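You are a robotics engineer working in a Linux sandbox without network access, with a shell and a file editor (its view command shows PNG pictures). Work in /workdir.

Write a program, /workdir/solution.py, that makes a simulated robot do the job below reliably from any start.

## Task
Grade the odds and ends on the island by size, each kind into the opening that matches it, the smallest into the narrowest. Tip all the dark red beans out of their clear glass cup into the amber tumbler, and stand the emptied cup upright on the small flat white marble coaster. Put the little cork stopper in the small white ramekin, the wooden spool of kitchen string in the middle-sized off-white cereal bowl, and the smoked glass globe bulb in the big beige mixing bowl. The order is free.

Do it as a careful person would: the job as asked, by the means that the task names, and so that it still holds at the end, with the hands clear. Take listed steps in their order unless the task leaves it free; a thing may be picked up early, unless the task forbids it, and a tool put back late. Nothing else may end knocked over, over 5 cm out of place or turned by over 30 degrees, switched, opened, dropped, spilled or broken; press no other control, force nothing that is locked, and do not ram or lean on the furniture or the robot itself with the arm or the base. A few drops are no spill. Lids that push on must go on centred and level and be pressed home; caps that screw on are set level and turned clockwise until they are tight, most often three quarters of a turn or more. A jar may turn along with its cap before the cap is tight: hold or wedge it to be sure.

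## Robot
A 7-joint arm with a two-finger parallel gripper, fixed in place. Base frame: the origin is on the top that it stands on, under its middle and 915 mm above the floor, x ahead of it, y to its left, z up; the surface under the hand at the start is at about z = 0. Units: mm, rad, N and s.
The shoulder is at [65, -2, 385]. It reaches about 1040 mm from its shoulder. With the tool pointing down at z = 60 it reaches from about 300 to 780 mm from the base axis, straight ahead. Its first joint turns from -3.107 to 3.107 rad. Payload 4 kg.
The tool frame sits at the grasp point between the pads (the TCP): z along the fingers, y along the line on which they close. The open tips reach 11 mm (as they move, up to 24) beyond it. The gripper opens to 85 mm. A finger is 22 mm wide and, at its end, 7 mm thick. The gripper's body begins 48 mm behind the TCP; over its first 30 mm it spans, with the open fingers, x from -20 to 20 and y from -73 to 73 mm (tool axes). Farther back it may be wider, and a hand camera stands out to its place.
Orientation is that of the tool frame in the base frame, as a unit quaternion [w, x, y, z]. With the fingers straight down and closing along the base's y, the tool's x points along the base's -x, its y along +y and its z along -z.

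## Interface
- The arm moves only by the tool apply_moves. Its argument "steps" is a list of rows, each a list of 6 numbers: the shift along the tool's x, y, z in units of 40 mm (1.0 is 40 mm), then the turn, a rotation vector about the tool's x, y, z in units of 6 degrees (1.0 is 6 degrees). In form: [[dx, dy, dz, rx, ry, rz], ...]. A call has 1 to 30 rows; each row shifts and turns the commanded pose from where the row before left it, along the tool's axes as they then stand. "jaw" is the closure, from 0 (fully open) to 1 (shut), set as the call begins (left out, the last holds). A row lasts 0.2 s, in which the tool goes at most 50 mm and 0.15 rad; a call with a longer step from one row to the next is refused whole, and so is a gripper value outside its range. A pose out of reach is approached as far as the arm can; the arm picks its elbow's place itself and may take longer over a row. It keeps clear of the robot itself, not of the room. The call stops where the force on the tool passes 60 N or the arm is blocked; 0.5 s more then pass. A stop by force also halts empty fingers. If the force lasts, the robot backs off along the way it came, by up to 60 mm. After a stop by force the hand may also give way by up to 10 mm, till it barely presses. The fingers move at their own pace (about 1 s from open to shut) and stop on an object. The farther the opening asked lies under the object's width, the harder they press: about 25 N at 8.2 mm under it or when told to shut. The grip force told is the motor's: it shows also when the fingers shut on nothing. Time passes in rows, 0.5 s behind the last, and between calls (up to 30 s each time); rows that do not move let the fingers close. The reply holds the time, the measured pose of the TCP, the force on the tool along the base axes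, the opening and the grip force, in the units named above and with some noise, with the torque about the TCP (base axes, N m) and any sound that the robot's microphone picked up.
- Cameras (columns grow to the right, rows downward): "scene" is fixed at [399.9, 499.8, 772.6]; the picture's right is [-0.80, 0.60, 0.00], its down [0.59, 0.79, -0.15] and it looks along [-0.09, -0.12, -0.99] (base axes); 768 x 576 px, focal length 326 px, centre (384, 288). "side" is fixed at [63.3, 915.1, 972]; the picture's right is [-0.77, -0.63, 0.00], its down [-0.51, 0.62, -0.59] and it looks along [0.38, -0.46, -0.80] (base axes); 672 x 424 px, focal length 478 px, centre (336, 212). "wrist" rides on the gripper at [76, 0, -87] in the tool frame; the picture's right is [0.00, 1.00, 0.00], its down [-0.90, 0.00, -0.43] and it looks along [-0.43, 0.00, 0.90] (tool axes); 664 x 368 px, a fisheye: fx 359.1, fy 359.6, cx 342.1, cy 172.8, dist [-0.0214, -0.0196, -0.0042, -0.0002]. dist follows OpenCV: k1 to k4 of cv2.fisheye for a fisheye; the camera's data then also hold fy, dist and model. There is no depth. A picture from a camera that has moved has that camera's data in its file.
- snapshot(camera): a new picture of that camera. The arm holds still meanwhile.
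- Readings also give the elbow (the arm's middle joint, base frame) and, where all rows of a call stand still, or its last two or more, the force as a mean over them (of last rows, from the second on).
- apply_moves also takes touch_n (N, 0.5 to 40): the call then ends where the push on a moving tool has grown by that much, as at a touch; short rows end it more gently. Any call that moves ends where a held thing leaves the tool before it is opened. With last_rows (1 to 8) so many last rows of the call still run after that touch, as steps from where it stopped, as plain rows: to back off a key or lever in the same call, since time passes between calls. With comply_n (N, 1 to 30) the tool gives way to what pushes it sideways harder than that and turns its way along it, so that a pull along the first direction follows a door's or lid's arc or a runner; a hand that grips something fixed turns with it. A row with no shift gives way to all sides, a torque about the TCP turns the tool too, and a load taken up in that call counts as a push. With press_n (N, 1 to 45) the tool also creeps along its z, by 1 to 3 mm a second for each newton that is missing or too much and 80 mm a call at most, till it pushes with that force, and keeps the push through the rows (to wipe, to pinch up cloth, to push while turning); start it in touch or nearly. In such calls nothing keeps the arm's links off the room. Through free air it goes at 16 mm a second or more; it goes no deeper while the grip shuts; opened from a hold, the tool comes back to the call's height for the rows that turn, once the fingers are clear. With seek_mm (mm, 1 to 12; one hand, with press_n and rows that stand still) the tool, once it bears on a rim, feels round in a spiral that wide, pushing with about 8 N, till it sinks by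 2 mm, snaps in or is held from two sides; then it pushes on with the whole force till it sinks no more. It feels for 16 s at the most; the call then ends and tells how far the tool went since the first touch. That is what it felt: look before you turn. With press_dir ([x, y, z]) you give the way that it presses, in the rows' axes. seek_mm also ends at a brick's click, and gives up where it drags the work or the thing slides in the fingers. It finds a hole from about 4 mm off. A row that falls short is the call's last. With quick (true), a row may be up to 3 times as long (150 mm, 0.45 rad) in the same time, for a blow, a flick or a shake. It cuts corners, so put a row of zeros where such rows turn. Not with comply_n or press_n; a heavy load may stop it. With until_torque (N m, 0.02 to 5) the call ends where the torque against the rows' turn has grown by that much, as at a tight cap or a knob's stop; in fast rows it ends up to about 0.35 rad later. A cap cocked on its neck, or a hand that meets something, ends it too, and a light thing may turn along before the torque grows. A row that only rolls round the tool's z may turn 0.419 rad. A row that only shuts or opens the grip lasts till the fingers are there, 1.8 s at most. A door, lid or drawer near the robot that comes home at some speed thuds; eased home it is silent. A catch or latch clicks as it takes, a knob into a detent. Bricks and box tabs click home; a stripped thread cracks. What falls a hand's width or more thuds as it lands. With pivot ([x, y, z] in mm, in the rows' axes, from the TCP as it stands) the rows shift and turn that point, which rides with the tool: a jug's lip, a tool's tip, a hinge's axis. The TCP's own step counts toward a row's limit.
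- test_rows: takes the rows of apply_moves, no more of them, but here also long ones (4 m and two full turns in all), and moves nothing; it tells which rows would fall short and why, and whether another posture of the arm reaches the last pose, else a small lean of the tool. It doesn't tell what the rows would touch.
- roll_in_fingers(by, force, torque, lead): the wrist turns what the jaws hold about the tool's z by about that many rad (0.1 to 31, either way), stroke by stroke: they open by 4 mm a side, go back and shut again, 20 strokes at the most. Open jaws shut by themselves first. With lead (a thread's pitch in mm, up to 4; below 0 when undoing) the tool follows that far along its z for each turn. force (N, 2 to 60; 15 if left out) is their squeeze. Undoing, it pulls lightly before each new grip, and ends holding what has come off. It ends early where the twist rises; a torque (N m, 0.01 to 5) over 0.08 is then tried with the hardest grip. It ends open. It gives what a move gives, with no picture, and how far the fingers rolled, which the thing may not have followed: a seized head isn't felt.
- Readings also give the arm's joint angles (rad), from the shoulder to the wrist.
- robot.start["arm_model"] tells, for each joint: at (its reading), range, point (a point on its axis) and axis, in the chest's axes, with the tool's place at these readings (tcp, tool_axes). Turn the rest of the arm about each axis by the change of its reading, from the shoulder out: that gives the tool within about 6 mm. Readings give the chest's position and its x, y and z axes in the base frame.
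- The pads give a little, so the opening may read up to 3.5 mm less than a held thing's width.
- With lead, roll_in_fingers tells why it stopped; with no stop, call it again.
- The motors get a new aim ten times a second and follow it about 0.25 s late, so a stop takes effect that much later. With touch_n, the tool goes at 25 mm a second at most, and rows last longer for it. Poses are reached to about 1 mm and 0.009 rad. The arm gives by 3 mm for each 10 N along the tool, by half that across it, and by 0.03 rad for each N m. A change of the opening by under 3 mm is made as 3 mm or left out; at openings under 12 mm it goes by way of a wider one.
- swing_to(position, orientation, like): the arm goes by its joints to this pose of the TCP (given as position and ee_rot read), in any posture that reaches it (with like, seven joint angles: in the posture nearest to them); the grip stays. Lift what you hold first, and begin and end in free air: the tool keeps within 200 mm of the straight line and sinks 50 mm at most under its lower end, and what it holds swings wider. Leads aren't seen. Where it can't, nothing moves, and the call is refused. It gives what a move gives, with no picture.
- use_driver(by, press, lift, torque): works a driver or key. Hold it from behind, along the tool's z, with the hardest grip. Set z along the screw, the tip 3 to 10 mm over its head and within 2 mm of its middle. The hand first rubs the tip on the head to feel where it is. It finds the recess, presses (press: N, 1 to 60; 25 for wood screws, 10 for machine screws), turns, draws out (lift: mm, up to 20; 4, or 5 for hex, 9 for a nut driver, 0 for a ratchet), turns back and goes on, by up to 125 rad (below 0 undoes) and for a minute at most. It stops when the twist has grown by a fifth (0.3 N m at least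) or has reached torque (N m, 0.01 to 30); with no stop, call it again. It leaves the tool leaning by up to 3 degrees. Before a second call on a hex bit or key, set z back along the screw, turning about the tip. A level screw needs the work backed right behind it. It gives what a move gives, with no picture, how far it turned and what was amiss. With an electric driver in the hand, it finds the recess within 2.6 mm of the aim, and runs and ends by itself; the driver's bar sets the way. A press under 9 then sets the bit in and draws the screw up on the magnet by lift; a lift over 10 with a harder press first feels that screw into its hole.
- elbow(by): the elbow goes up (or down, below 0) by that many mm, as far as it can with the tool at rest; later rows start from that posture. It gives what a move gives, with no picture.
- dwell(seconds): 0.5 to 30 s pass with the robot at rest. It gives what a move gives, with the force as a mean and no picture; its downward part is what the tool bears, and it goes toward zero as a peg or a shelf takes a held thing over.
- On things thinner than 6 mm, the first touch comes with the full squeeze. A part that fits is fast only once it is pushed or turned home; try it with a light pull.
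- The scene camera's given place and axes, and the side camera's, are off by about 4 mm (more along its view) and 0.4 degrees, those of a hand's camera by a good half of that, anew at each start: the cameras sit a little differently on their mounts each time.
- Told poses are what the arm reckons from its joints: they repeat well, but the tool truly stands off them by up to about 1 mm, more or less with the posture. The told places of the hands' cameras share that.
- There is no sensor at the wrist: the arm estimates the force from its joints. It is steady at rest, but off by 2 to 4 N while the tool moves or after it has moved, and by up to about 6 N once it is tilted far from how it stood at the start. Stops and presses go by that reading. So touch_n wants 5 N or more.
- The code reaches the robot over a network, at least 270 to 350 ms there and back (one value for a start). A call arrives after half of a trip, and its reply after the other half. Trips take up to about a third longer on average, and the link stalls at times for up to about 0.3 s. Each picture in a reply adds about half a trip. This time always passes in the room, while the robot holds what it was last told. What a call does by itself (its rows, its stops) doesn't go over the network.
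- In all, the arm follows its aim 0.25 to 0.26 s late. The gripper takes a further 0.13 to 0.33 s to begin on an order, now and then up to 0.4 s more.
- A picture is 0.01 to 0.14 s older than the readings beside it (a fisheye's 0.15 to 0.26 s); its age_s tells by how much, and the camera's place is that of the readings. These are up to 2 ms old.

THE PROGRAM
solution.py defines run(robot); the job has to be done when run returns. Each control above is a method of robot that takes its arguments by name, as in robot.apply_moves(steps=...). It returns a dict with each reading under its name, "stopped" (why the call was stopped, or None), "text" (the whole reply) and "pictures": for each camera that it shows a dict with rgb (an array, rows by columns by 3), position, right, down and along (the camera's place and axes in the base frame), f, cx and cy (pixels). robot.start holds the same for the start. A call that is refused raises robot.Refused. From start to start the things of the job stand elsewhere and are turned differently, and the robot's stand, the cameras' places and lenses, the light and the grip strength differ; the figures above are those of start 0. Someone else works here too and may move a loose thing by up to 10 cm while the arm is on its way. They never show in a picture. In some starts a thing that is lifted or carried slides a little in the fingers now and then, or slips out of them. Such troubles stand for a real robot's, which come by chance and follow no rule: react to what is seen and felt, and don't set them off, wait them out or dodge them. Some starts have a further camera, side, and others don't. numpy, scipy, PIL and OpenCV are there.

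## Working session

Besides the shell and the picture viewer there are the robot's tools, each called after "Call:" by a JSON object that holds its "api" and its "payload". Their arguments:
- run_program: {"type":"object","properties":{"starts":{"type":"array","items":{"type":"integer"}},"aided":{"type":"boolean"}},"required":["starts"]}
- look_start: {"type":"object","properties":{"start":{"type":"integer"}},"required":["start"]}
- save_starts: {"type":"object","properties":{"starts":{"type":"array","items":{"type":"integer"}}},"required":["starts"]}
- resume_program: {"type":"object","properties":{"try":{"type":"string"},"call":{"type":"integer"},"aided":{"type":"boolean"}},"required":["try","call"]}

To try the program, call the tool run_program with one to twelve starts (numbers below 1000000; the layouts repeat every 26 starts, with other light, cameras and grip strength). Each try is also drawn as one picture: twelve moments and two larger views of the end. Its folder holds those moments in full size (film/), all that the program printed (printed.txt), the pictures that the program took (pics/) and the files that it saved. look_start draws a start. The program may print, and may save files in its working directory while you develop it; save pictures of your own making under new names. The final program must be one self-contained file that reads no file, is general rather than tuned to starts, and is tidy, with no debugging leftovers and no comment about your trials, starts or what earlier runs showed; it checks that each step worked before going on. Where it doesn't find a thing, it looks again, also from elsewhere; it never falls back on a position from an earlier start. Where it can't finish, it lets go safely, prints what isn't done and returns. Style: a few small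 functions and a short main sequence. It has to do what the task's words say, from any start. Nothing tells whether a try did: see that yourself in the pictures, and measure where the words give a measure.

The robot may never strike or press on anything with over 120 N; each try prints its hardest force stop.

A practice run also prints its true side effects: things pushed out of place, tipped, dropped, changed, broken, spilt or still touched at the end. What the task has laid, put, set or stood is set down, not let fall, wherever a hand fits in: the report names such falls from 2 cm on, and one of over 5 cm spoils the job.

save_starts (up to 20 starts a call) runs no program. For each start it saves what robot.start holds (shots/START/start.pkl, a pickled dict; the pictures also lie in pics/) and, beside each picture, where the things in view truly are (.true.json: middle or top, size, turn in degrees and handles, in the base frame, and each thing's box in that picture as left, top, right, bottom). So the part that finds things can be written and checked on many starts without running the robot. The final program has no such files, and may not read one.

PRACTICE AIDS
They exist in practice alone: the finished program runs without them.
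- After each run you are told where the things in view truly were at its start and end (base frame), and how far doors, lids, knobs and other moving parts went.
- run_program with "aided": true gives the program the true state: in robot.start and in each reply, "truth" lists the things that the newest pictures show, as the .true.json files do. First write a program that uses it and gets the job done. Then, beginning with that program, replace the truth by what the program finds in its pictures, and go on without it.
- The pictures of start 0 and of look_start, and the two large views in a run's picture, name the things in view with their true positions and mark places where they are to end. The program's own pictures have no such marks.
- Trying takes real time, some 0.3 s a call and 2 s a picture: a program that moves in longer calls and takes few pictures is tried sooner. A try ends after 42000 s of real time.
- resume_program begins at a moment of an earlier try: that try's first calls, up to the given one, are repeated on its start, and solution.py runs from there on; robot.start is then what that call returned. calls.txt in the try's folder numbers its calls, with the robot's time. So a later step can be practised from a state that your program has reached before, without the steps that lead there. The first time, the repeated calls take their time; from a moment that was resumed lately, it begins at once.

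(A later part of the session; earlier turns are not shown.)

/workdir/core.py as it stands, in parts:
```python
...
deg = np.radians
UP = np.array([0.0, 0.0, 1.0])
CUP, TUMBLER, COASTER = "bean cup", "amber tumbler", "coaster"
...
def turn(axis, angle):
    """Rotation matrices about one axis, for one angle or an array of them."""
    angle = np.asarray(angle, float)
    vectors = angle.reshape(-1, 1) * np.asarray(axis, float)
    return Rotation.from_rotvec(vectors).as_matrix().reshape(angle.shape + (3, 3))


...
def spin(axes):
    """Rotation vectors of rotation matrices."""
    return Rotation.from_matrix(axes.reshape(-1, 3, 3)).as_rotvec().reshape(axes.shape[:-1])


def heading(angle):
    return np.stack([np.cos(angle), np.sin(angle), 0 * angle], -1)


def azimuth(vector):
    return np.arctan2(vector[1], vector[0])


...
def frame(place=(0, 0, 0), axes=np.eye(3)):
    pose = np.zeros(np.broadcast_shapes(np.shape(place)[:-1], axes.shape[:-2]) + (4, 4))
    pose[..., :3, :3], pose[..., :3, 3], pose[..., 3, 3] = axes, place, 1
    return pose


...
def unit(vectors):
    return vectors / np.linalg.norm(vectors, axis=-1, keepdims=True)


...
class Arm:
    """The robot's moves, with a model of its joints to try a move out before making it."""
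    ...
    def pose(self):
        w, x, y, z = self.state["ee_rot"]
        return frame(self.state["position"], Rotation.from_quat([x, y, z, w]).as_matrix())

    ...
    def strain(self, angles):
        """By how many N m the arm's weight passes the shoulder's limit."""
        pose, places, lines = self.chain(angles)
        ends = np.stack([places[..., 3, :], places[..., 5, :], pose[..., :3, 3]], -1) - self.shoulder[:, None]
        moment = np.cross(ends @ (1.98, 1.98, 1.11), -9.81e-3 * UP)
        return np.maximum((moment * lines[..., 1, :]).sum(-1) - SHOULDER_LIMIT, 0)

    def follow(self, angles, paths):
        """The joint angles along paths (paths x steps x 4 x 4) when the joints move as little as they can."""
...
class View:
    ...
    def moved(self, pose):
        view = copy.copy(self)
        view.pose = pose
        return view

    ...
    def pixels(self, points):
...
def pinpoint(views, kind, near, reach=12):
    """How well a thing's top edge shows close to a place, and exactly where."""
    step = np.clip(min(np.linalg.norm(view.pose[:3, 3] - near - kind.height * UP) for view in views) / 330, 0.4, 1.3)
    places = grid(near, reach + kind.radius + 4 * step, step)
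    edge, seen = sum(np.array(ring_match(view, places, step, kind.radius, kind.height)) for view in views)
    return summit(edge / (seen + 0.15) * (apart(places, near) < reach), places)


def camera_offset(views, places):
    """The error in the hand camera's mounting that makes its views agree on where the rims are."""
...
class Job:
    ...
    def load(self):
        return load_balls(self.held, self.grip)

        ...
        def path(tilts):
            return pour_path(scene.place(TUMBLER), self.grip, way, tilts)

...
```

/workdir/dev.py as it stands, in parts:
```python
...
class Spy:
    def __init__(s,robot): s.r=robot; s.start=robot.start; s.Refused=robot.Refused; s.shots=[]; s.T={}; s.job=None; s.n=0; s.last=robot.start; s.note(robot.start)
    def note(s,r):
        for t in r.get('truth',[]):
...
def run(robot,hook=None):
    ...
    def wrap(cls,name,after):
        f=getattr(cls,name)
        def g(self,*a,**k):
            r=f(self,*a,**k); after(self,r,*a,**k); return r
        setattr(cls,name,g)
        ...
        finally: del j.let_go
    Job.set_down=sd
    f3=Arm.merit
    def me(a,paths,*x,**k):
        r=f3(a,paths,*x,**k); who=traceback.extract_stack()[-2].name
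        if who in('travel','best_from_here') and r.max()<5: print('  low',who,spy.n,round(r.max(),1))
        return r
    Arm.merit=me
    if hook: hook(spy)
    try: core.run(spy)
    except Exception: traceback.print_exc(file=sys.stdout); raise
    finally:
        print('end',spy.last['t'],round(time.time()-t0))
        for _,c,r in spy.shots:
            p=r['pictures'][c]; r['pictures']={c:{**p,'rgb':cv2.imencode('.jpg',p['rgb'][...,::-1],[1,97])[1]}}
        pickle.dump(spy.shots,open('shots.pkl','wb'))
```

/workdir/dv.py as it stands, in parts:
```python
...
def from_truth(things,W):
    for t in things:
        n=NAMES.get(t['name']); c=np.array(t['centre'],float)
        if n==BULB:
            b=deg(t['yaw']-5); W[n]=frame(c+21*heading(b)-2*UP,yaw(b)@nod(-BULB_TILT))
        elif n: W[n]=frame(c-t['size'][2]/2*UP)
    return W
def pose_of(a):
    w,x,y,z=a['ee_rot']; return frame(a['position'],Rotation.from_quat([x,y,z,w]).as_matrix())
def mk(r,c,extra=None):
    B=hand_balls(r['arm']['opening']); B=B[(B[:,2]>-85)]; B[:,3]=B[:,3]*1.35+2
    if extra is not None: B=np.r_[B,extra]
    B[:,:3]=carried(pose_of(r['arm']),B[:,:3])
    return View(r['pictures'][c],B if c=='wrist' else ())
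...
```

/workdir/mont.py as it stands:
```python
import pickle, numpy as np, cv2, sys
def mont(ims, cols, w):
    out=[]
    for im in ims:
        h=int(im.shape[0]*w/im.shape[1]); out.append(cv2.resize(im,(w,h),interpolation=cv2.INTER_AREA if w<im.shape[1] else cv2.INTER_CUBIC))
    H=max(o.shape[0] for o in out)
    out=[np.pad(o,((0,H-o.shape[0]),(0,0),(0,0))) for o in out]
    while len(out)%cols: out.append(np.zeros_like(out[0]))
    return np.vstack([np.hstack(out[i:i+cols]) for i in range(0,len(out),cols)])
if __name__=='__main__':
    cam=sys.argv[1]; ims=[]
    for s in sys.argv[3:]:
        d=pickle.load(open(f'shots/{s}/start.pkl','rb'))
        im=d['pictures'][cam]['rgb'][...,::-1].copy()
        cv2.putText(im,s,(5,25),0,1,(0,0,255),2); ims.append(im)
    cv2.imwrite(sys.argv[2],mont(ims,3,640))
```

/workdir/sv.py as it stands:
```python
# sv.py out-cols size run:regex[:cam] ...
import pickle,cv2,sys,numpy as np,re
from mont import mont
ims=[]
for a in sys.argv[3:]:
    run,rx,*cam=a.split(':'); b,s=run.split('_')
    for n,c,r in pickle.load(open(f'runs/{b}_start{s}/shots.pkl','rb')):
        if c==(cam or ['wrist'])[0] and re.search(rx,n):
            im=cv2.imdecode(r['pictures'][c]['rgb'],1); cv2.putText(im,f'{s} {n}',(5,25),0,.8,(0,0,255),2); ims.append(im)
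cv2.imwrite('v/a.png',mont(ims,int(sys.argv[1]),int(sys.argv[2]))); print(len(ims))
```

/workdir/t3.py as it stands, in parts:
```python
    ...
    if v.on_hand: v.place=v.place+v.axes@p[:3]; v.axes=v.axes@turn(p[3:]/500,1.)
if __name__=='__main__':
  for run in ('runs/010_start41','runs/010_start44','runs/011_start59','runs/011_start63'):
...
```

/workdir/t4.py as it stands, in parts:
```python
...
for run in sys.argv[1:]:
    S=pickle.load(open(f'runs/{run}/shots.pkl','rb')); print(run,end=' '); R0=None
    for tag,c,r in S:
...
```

View /workdir/v/a.png

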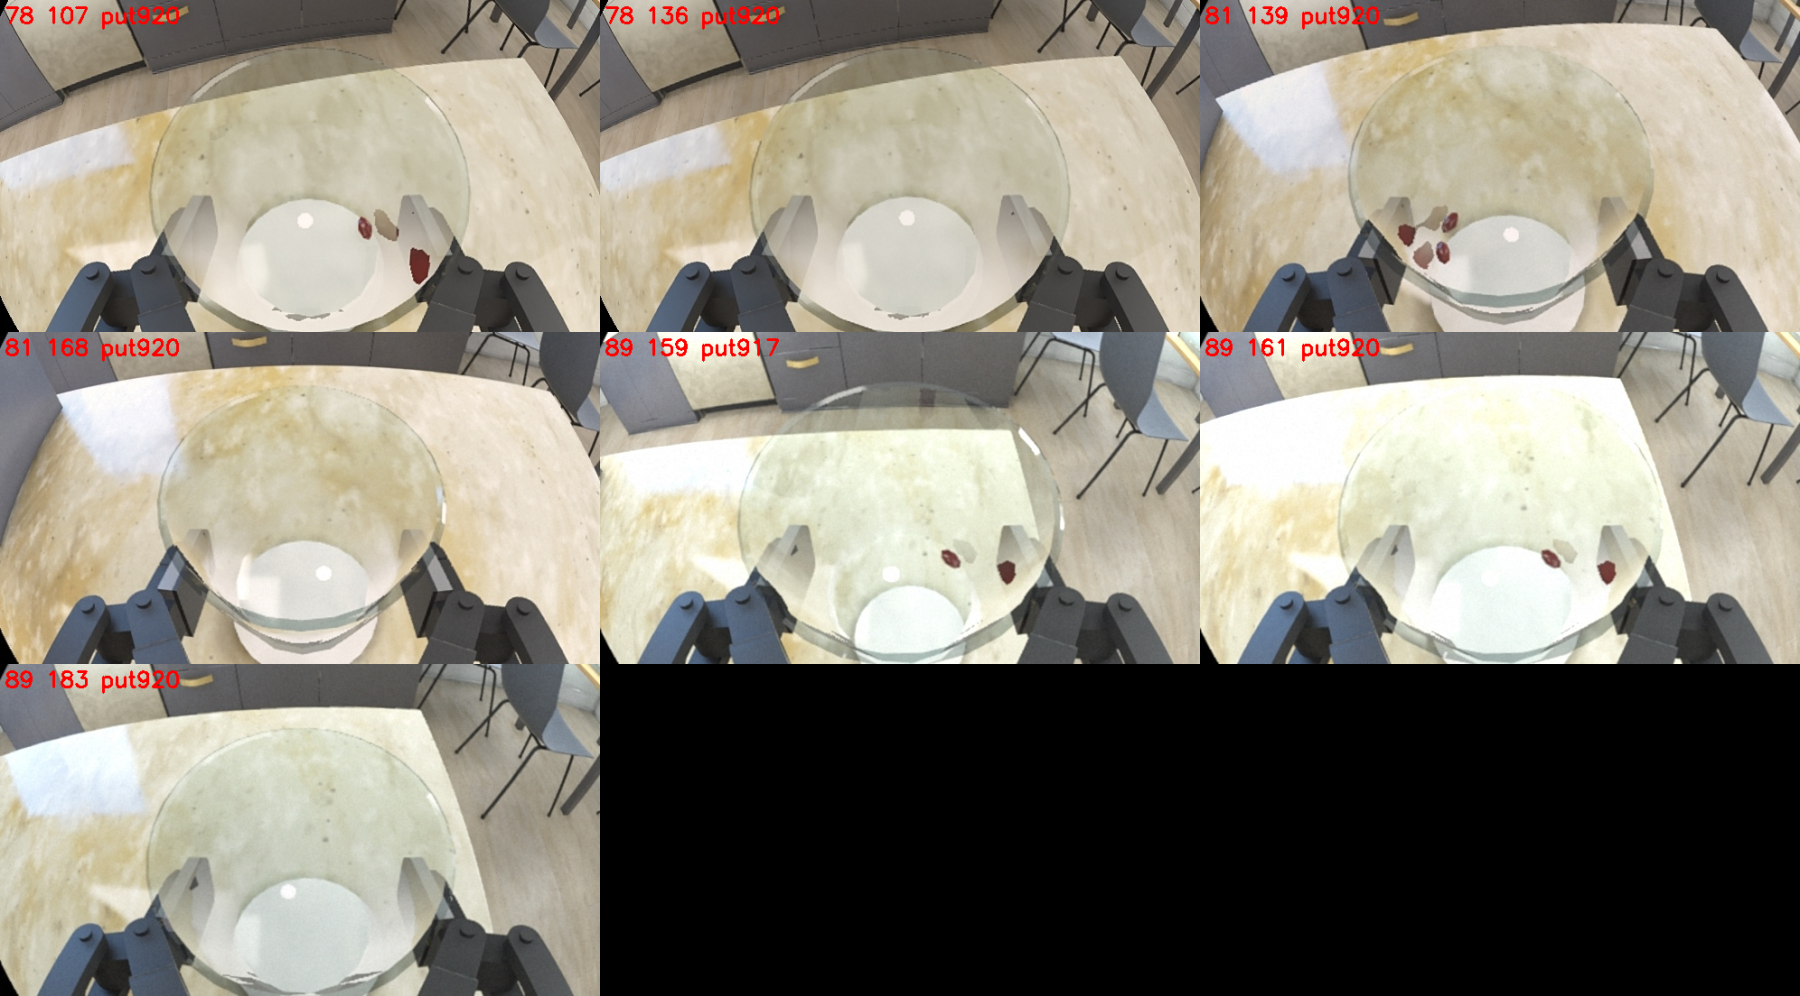

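```bash
cd /workdir; python - <<'EOF'
s=open('dev.py').read()
s=s.replace("                s.last=r\n","                s.last=r; s.moves.append((s.n,k,{a:b for a,b in r.items() if a not in('pictures',)}))\n").replace("s.shots=[];","s.shots=[]; s.moves=[];")
s=s.replace("        pickle.dump(spy.shots","        pickle.dump(spy.moves,open('moves.pkl','wb'))\n        pickle.dump(spy.shots")
s=s.replace("    if hook:","""    def sent(a,r,poses,*x,**k):
        e=(a.pose-np.reshape(poses,(-1,4,4))[-1])[:3,3]
        if not r and np.linalg.norm(e)>5: print('  off',spy.n,traceback.extract_stack()[-4].name,e,a.angles)
    wrap(Arm,'send',sent)
    if hook:""")
open('dev.py','w').write(s)
EOF
cat > e13.py <<'EOF'
from dv import *
import types
np.set_printoptions(precision=2)
arm=Arm(types.SimpleNamespace(start=pickle.load(open('shots/0/start.pkl','rb'))))
for s,ks in ((85,(95,141,164)),(84,(160,205))):
    S={int(n.split()[0]):r for n,c,r in pickle.load(open(f'runs/014_start{s}/shots.pkl','rb'))}
    for k in ks:
        A,B=pose_of(S[k-2]['arm']),pose_of(S[k]['arm']); ax=unit(spin(B[:3,:3]@A[:3,:3].T)*[1,1,0]); toward=azimuth(ax)-np.pi/2
        tum=from_truth(S[k]['truth'],{})[TUMBLER][:3,3]; lip=tum-10*heading(toward)+108*UP
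        P=np.array([frame(lip,turn(ax,deg(t)))@frame(-lip)@B for t in range(0,47,9)])
        tr,m=arm.follow(np.array(S[k]['arm']['joint angles'])[None],P[None]); print(s,k,m,arm.strain(tr)); print(tr[0][[0,2,4,5]])
EOF
python e13.py
```

```text
85 95 [0.] [[0. 0. 0. 0. 0. 0.]]
[[-0.98  1.07 -0.08  1.47  2.1  -1.07 -2.61]
 [-1.02  1.22 -0.08  1.19  2.15 -1.39 -2.91]
 [-1.06  1.42 -0.12  0.88  2.11 -1.67 -3.22]
 [-1.07  1.54 -0.16  0.7   2.07 -1.79 -3.4 ]]
85 141 [0.] [[0. 0. 0. 0. 0. 0.]]
[[-0.11  1.07  0.19  1.48 -2.17 -1.    2.66]
 [-0.08  1.23  0.18  1.2  -2.21 -1.33  2.94]
 [-0.05  1.42  0.21  0.9  -2.18 -1.61  3.23]
 [-0.04  1.53  0.24  0.73 -2.14 -1.74  3.39]]
85 164 [0.] [[0. 0. 0. 0. 0. 0.]]
[[ 0.23  1.25  0.65  1.74 -1.88 -0.58  2.13]
 [ 0.23  1.32  0.58  1.58 -2.01 -0.87  2.47]
 [ 0.24  1.45  0.57  1.42 -2.04 -1.11  2.73]
 [ 0.24  1.51  0.57  1.35 -2.03 -1.21  2.85]]
84 160 [0.] [[0. 0. 0. 0. 0. 0.]]
[[-0.49  1.08  0.09  1.44 -2.1  -1.07  2.64]
 [-0.44  1.24  0.09  1.15 -2.14 -1.39  2.93]
 [-0.4   1.44  0.14  0.84 -2.11 -1.67  3.23]
 [-0.39  1.56  0.17  0.65 -2.07 -1.79  3.41]]
84 205 [0.] [[0. 0. 0. 0. 0. 0.]]
[[-0.23  1.17  0.44  1.73 -1.7  -0.76  2.06]
 [-0.19  1.27  0.42  1.58 -1.86 -0.99  2.42]
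 [-0.17  1.39  0.43  1.42 -1.91 -1.21  2.7 ]
 [-0.16  1.46  0.44  1.34 -1.91 -1.3   2.83]]
```

```bash
cd /workdir; python sv.py 4 450 '014_88:^4[0-9] ' '014_89:^4[0-9] '; grep -n -A8 "low travel 193" runs/014_start89/log.txt | head -30; grep -A8 "low travel 212" runs/014_start89/log.txt
```

```text
8
69:  low travel 193 -13.6
70- round 198 bulb 2
71- ok 200 bulb 1
72- ok 202 bulb 1
73- jaws 204 0 66.5
74-  STOP 205 stopped in row 5: the held thing left the tool; the commanded pose is now the measured one [584.9, 260.1, 114.9] [-0.9, 1.3, -0.5]
75-bulb: a move was cut short (stopped in row 5: the held thing left the tool; the commanded pose is now the measured one)
76-  low travel 212 -69.3
77- round 214 mixing bowl 2
  low travel 212 -69.3
 round 214 mixing bowl 2
  low best_from_here 214 3.7
  low travel 214 3.7
bulb: the bulb is not in the fingers
 jaws 218 85 85.0
survey 242 {'ambe': 2, 'mixi': 1, 'cere': 2, 'rame': 1, 'coas': 0, 'bean': 3, 'bulb': 2} 181 [4.6 2.4 1.8]
 round 252 bulb 3
 ok 254 bulb 2
```

View /workdir/v/a.png

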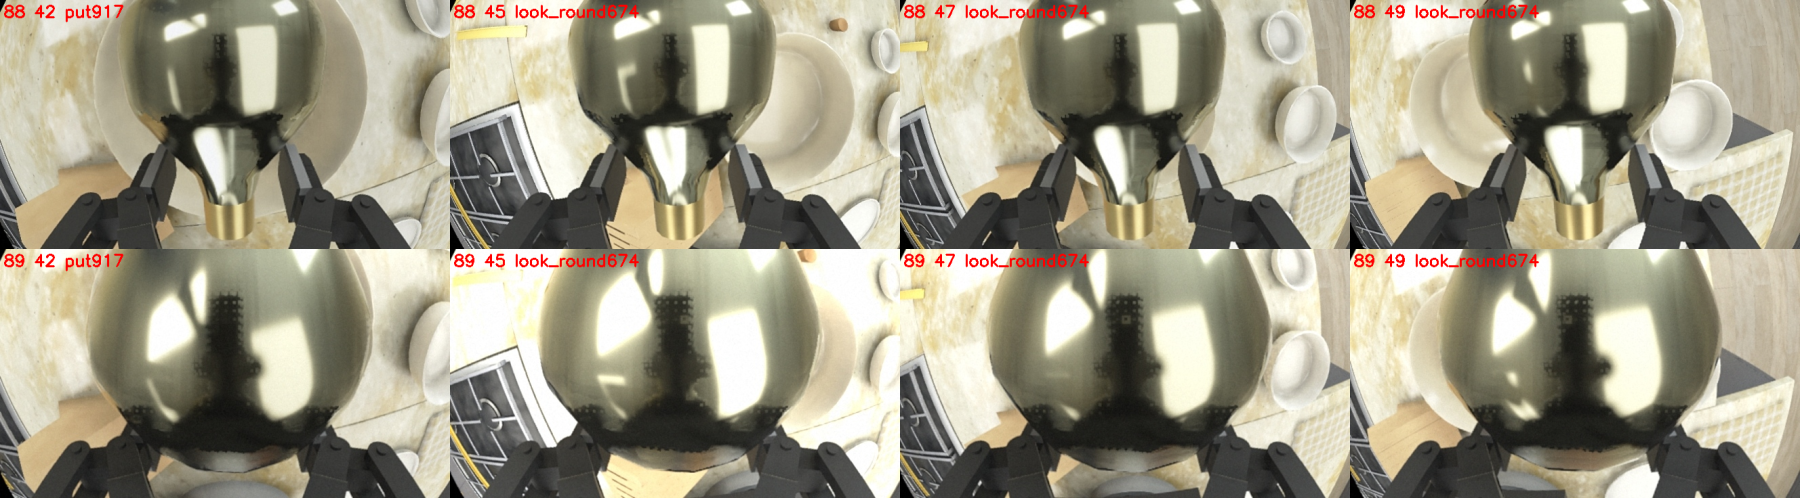

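```bash
cd /workdir; cat > e14.py <<'EOF'
from dv import *
def load(run):
    S=pickle.load(open(f'runs/{run}/shots.pkl','rb'))
    for n,c,r in S: r['pictures'][c]['rgb']=cv2.imdecode(r['pictures'][c]['rgb'],1)[...,::-1].copy()
    return S
if __name__=='__main__':
    S=load('014_start79'); ims=[]; T=np.array([626,612,28.])
    for n,c,r in S:
        k=int(n.split()[0])
        if 57<k<135 or k in(50,52,51,53):
            v=mk(r,c); p=v.pixels(T if k>55 else np.array([542,652,30.])).astype(int); im=r['pictures'][c]['rgb']; h=int(70*v.lens['f']/np.linalg.norm(v.pose[:3,3]-T))
            if h<p[0]<im.shape[1]-h and h*.6<p[1]<im.shape[0]-h*.6:
                o=cv2.resize(cv2.copyMakeBorder(im,h,h,h,h,0)[p[1]:p[1]+2*h,p[0]:p[0]+2*h,::-1],(260,260),interpolation=cv2.INTER_CUBIC); cv2.putText(o,f'{k} {c}',(5,20),0,.6,(0,0,255),2); ims.append(o)
    cv2.imwrite('v/a.png',mont(ims[:18],6,260))
    print([t for t in S[40][2]['truth'] if 'spool' in t['name']])
EOF
python e14.py
```

```text
[{'name': 'kitchen string spool', 'centre': [626.0, 612.0, 28.0], 'size': [60.0, 60.0, 60.0], 'yaw': -74.0, 'tilt': 90, 'foot_top_z': [-11.0, 67.0]}]
```

View /workdir/v/a.png

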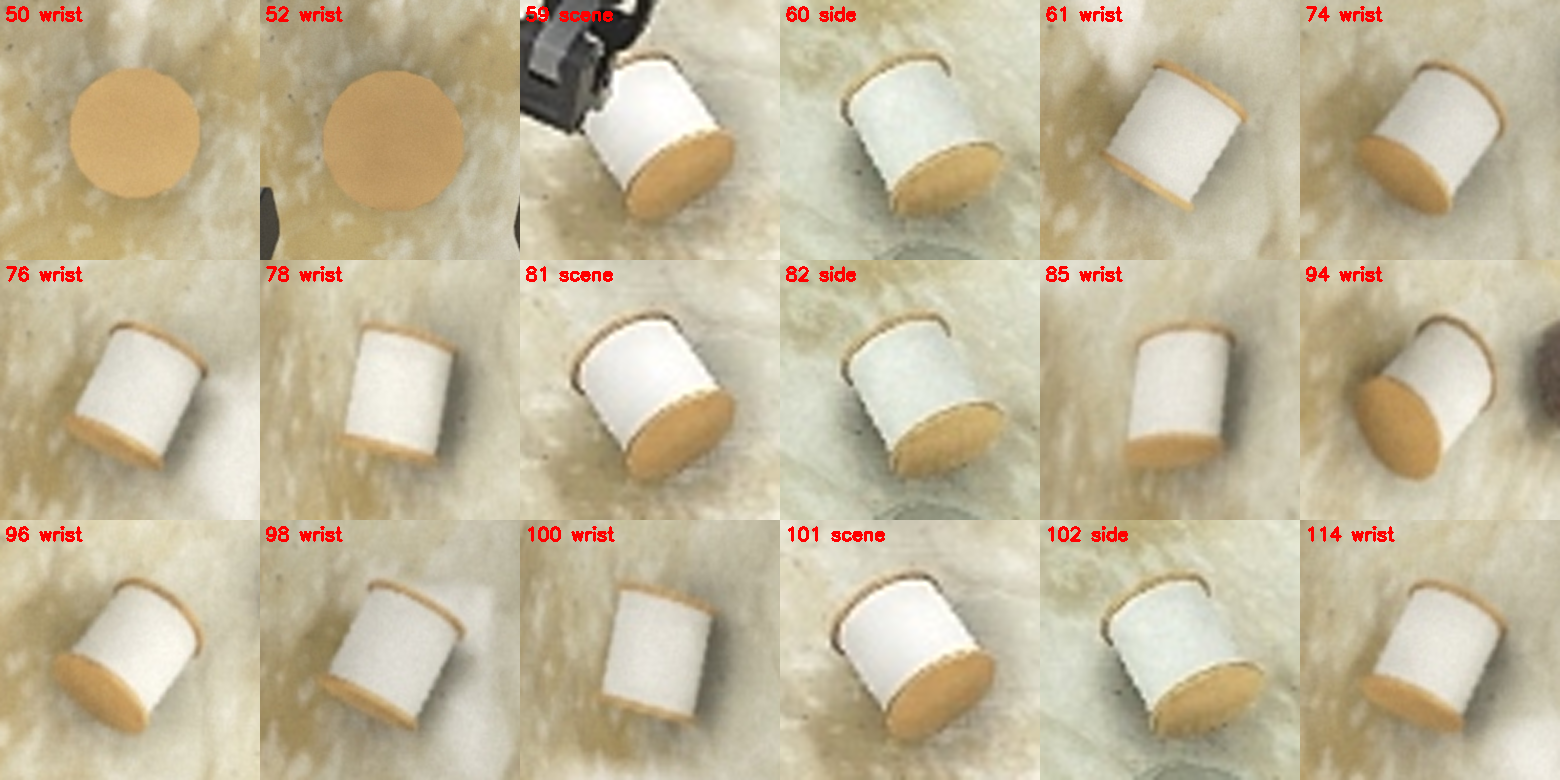

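```bash
cd /workdir; grep -h survey runs/014_start79/log.txt | head -7; cat > e15.py <<'EOF'
from e14 import *
import os
for run in sorted(os.path.basename(p) for p in glob.glob('runs/014_*')):
    S=load(run)[:60]; W={}; H=[]; C=[]
    for n,c,r in S:
        k=int(n.split()[0])
        if k<24:
            from_truth(r['truth'],W)
            if 'tour' in n: H.append(mk(r,c))
    P={n:W[n][:3,3]*[1,1,0] for n in KINDS}; off=camera_offset(H,P); H2=[v.moved(v.pose@off) for v in H]
    E=np.array([(pinpoint(H2,KINDS[n],P[n])[1]-P[n])@yaw(brg(P[n])) for n in KINDS if n!=BULB])
    # best mount from truth
    sg=[]
    for v in H:
        for n in P.keys()-{BULB}:
            s,p=pinpoint([v],KINDS[n],P[n],15)
            if s>.4: sg.append((v.pose,p+KINDS[n].height*UP,P[n]))
    po,ri,tr=map(np.array,zip(*sg)); rays=np.einsum("nij,ni->nj",po[:,:3,:3],ri-po[:,:3,3])
    def m(x):
        c=po@frame(x[:3],turn(x[3:],1/500)); l=np.einsum("nij,nj->ni",c[:,:3,:3],rays); p=c[:,:3,3]+l*((ri-c[:,:3,3])/l)[:,2:]; return (p-tr)[:,:2].ravel()
    f=least_squares(m,np.zeros(6),loss='soft_l1')
    print(run[-2:],len(sg),'est',np.r_[off[:3,3],spin(off[:3,:3])*500],'true',f.x,'rms',f.fun.std().round(1),'err',E.mean(0)[:2],E.std(0)[:2])
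EOF
python e15.py
```

```text
survey 23 {'bean': 6, 'ambe': 3, 'spoo': 4, 'mixi': 2, 'cere': 2, 'rame': 2, 'coas': 3, 'bulb': 2, 'cork': 4} 252 [ 2.1 -0.3 -3.2]
survey 122 {'bean': 4, 'ambe': 1, 'mixi': 1, 'cere': 0, 'rame': 1, 'coas': 1, 'cork': 2} 209 [ 1.  -1.3 -4.1]
survey 186 {'bean': 4, 'ambe': 2, 'mixi': 1, 'cere': 0, 'rame': 1, 'coas': 2, 'cork': 2} 213 [ 0.9 -1.6 -4.3]
survey 250 {'bean': 4, 'ambe': 2, 'mixi': 1, 'cere': 1, 'rame': 2, 'coas': 2, 'cork': 2} 205 [ 1.2 -0.9 -4.1]
survey 314 {'bean': 5, 'ambe': 3, 'mixi': 2, 'cere': 1, 'rame': 2, 'coas': 2, 'cork': 3} 207 [ 1.2 -0.5 -3.9]
survey 338 {'bean': 6, 'ambe': 3, 'mixi': 2, 'cere': 1, 'rame': 2, 'coas': 3, 'cork': 3} 253 [ 1.6 -1.1 -3.5]
survey 451 {'ambe': 2, 'mixi': 1, 'cere': 1, 'rame': 3, 'coas': 3, 'bean': 5} 203 [ 1.8 -1.4 -5.1]
78 41 est [ 1.9  1.   0.8 -2.7  1.2  0.3] true [ 2.1  0.1  0.4 -2.8  1.4  0.6] rms 0.9 err [-0.8  0.4] [0.5 0.5]
79 37 est [ 2.   0.6 -3.4  1.3  0.1 -0.3] true [-0.8 -1.9 -5.2  1.2  0.8 -1.5] rms 1.4 err [-2.9 -2.2] [1.1 0.8]
80 37 est [ 4.  -2.5 -0.5  0.2  1.2  2.6] true [ 3.8 -3.4 -0.4 -0.8  0.8  2.2] rms 1.0 err [ 0.1 -0.8] [0.4 0.9]
81 42 est [4.5 0.4 1.3 0.8 0.1 0.3] true [ 3.7  0.   0.9  0.2 -0.1 -0.4] rms 1.2 err [ 0.  -1.2] [0.8 0.6]
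82 39 est [ 2.2 -0.7 -3.4  0.2  1.2  1.2] true [ 3.4 -0.4 -3.3  0.5  0.9  1.8] rms 1.6 err [0.3 1. ] [0.9 0.9]
84 40 est [ 3.1 -2.5 -6.9  0.1 -1.  -0.4] true [ 2.9 -4.2 -7.8  0.1 -0.8 -0.6] rms 1.1 err [-1.8  0.1] [0.7 0.6]
85 41 est [ 1.2 -0.3  1.  -1.5  1.2  1.8] true [ 1.1 -0.3  0.9 -1.9  1.   1.5] rms 0.9 err [ 0.4 -0.5] [0.7 0.8]
86 38 est [ 0.4  2.9 -4.2  1.1 -0.6  1.7] true [ 0.6  2.3 -4.7  1.1 -0.5  1.9] rms 0.9 err [-0.6  0.3] [0.7 0.4]
87 38 est [ 0.4 -0.9  0.2  0.5 -0.3 -0.4] true [ 0.6  1.2  0.7  1.4 -0.5 -0.5] rms 0.9 err [1.3 0.2] [0.6 0.5]
88 37 est [ 3.6  1.2 -1.4 -1.1 -0.4 -0.1] true [ 5.  -0.4 -2.2 -1.4 -0.9  0.9] rms 0.9 err [-1.4  1. ] [0.9 0.4]
89 35 est [ 1.8  2.4  1.7  0.4 -2.  -1.2] true [ 2.9  2.8  1.5  0.5 -2.  -0.1] rms 1.7 err [-0.1  1. ] [0.7 0.9]
90 38 est [1.2 1.  0.2 1.5 1.8 0.2] true [ 1.4 -0.7 -0.9  1.   1.3 -0.7] rms 2.2 err [-1.5 -0.5] [0.7 1. ]
```

```bash
cd /workdir; head -c 1500 runs/009_start21/log.txt; ls runs/009_start21; cat > e16.py <<'EOF'
from e14 import *
import os
for run in sorted(os.path.basename(p) for p in glob.glob('runs/01[34]_*')):
    S=pickle.load(open(f'runs/{run}/shots.pkl','rb'))
    for n,c,r in S:
        if n.endswith('put917') and int(n.split()[0])<46:
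            t=[t for t in r['truth'] if 'bulb' in t['name']][0]; P=pose_of(r['arm']); print(run[-2:],r['arm']['opening'],t['tilt'],(np.array(t['centre'])-P[:3,3])@P[:3,:3],round(np.degrees(np.arcsin(P[2,0]))))
EOF
python e16.py
```

```text
pre 14.4 open 80.4 0.0 z 93.4 rel [31. -2. 56.] ([230.0, 684.0, 44.0], -31.0, 21) None []
at 17.1 open 80.4 0.0 z 31.3 rel [31. -0. -8.] ([230.0, 684.0, 44.0], -31.0, 21) None []
shut 19.7 open 63.6 39.4 z 31.3 rel [32.  1. -8.] ([230.0, 682.0, 44.0], -28.0, 21) None []
lift30 21.6 open 63.6 39.3 z 58.5 rel [32.  2. -8.] ([229.0, 681.0, 71.0], -28.0, 21) None []
lift 24.3 open 63.6 39.4 z 160.6 rel [32.  2. -8.] ([229.0, 681.0, 173.0], -29.0, 21) None []
carry 29.9 open 53.1 37.8 z 159.4 rel [45.  3. -1.] ([241.0, 672.0, 167.0], -26.0, 33) None []
touch 36.3 open 50.4 38.7 z 39.6 rel [48.  3. -0.] ([243.0, 671.0, 47.0], -26.0, 32) stopped in row 15: the force on the tool changed by as much as was asked; the commanded pose now lies on the row's line, as far along as the tool got []
away 40.0 open 80.0 0.0 z 176.9 rel [  5. -23. 126.] ([218.0, 717.0, 58.0], -18.0, 50) None []

pre 43.7 open 80.0 0.0 z 108.2 rel [-16.  -4.  64.] ([177.0, 739.0, 44.0], -18.0, 21) None []
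pre 49.0 open 80.0 0.0 z 94.4 rel [31. -2. 58.] ([177.0, 739.0, 44.0], -18.0, 21) None []
at 51.5 open 80.0 0.0 z 31.1 rel [30. -2. -8.] ([177.0, 739.0, 44.0], -18.0, 21) None []
shut 54.1 open 64.9 39.2 z 32.7 rel [32.  2. -7.] ([178.0, 735.0, 44.0], -15.0, 21) None []
lift30 56.0 open 64.9 38.9 z 60.2 rel [32.  1. -6.] ([177.0, 736.0, 71.0], -15.0, 21) None []
lift 58.9 open 64.9 39.0 z 162.0 rel [32.  2. -5.] ([178.0, 735.0, 172.0], -15.0, 21) None []
carry 64.7 open 64.9 38.7 z 160.5 rel [31.  1. -7.] ([177.0calls.txt
film
film.png
log.txt
pics
printed.txt
shots.pkl
solution.py
21 65.1 14 [30.4  1.6 -8.8] 8
t5 55.2 24 [41.5  2.9 -3.5] 8
78 62.4 16 [31.7  2.4 -6.3] 8
79 63.2 14 [33.   2.2 -7.4] 8
80 64.4 13 [30.1  2.8 -8.8] 8
81 61.5 18 [34.7  2.4 -4.8] 8
82 65.5 14 [29.   2.7 -8. ] 8
84 58.5 32 [37.2  3.8 -3.5] -4
85 65.1 14 [31.5  2.2 -8.2] 8
86 66.0 7 [30.1  0.9 -9.1] 0
88 58.8 35 [41.   2.8  4.7] 8
89 65.5 6 [ 30.    1.7 -10. ] 0
90 64.4 14 [31.   1.6 -8.5] 8
```

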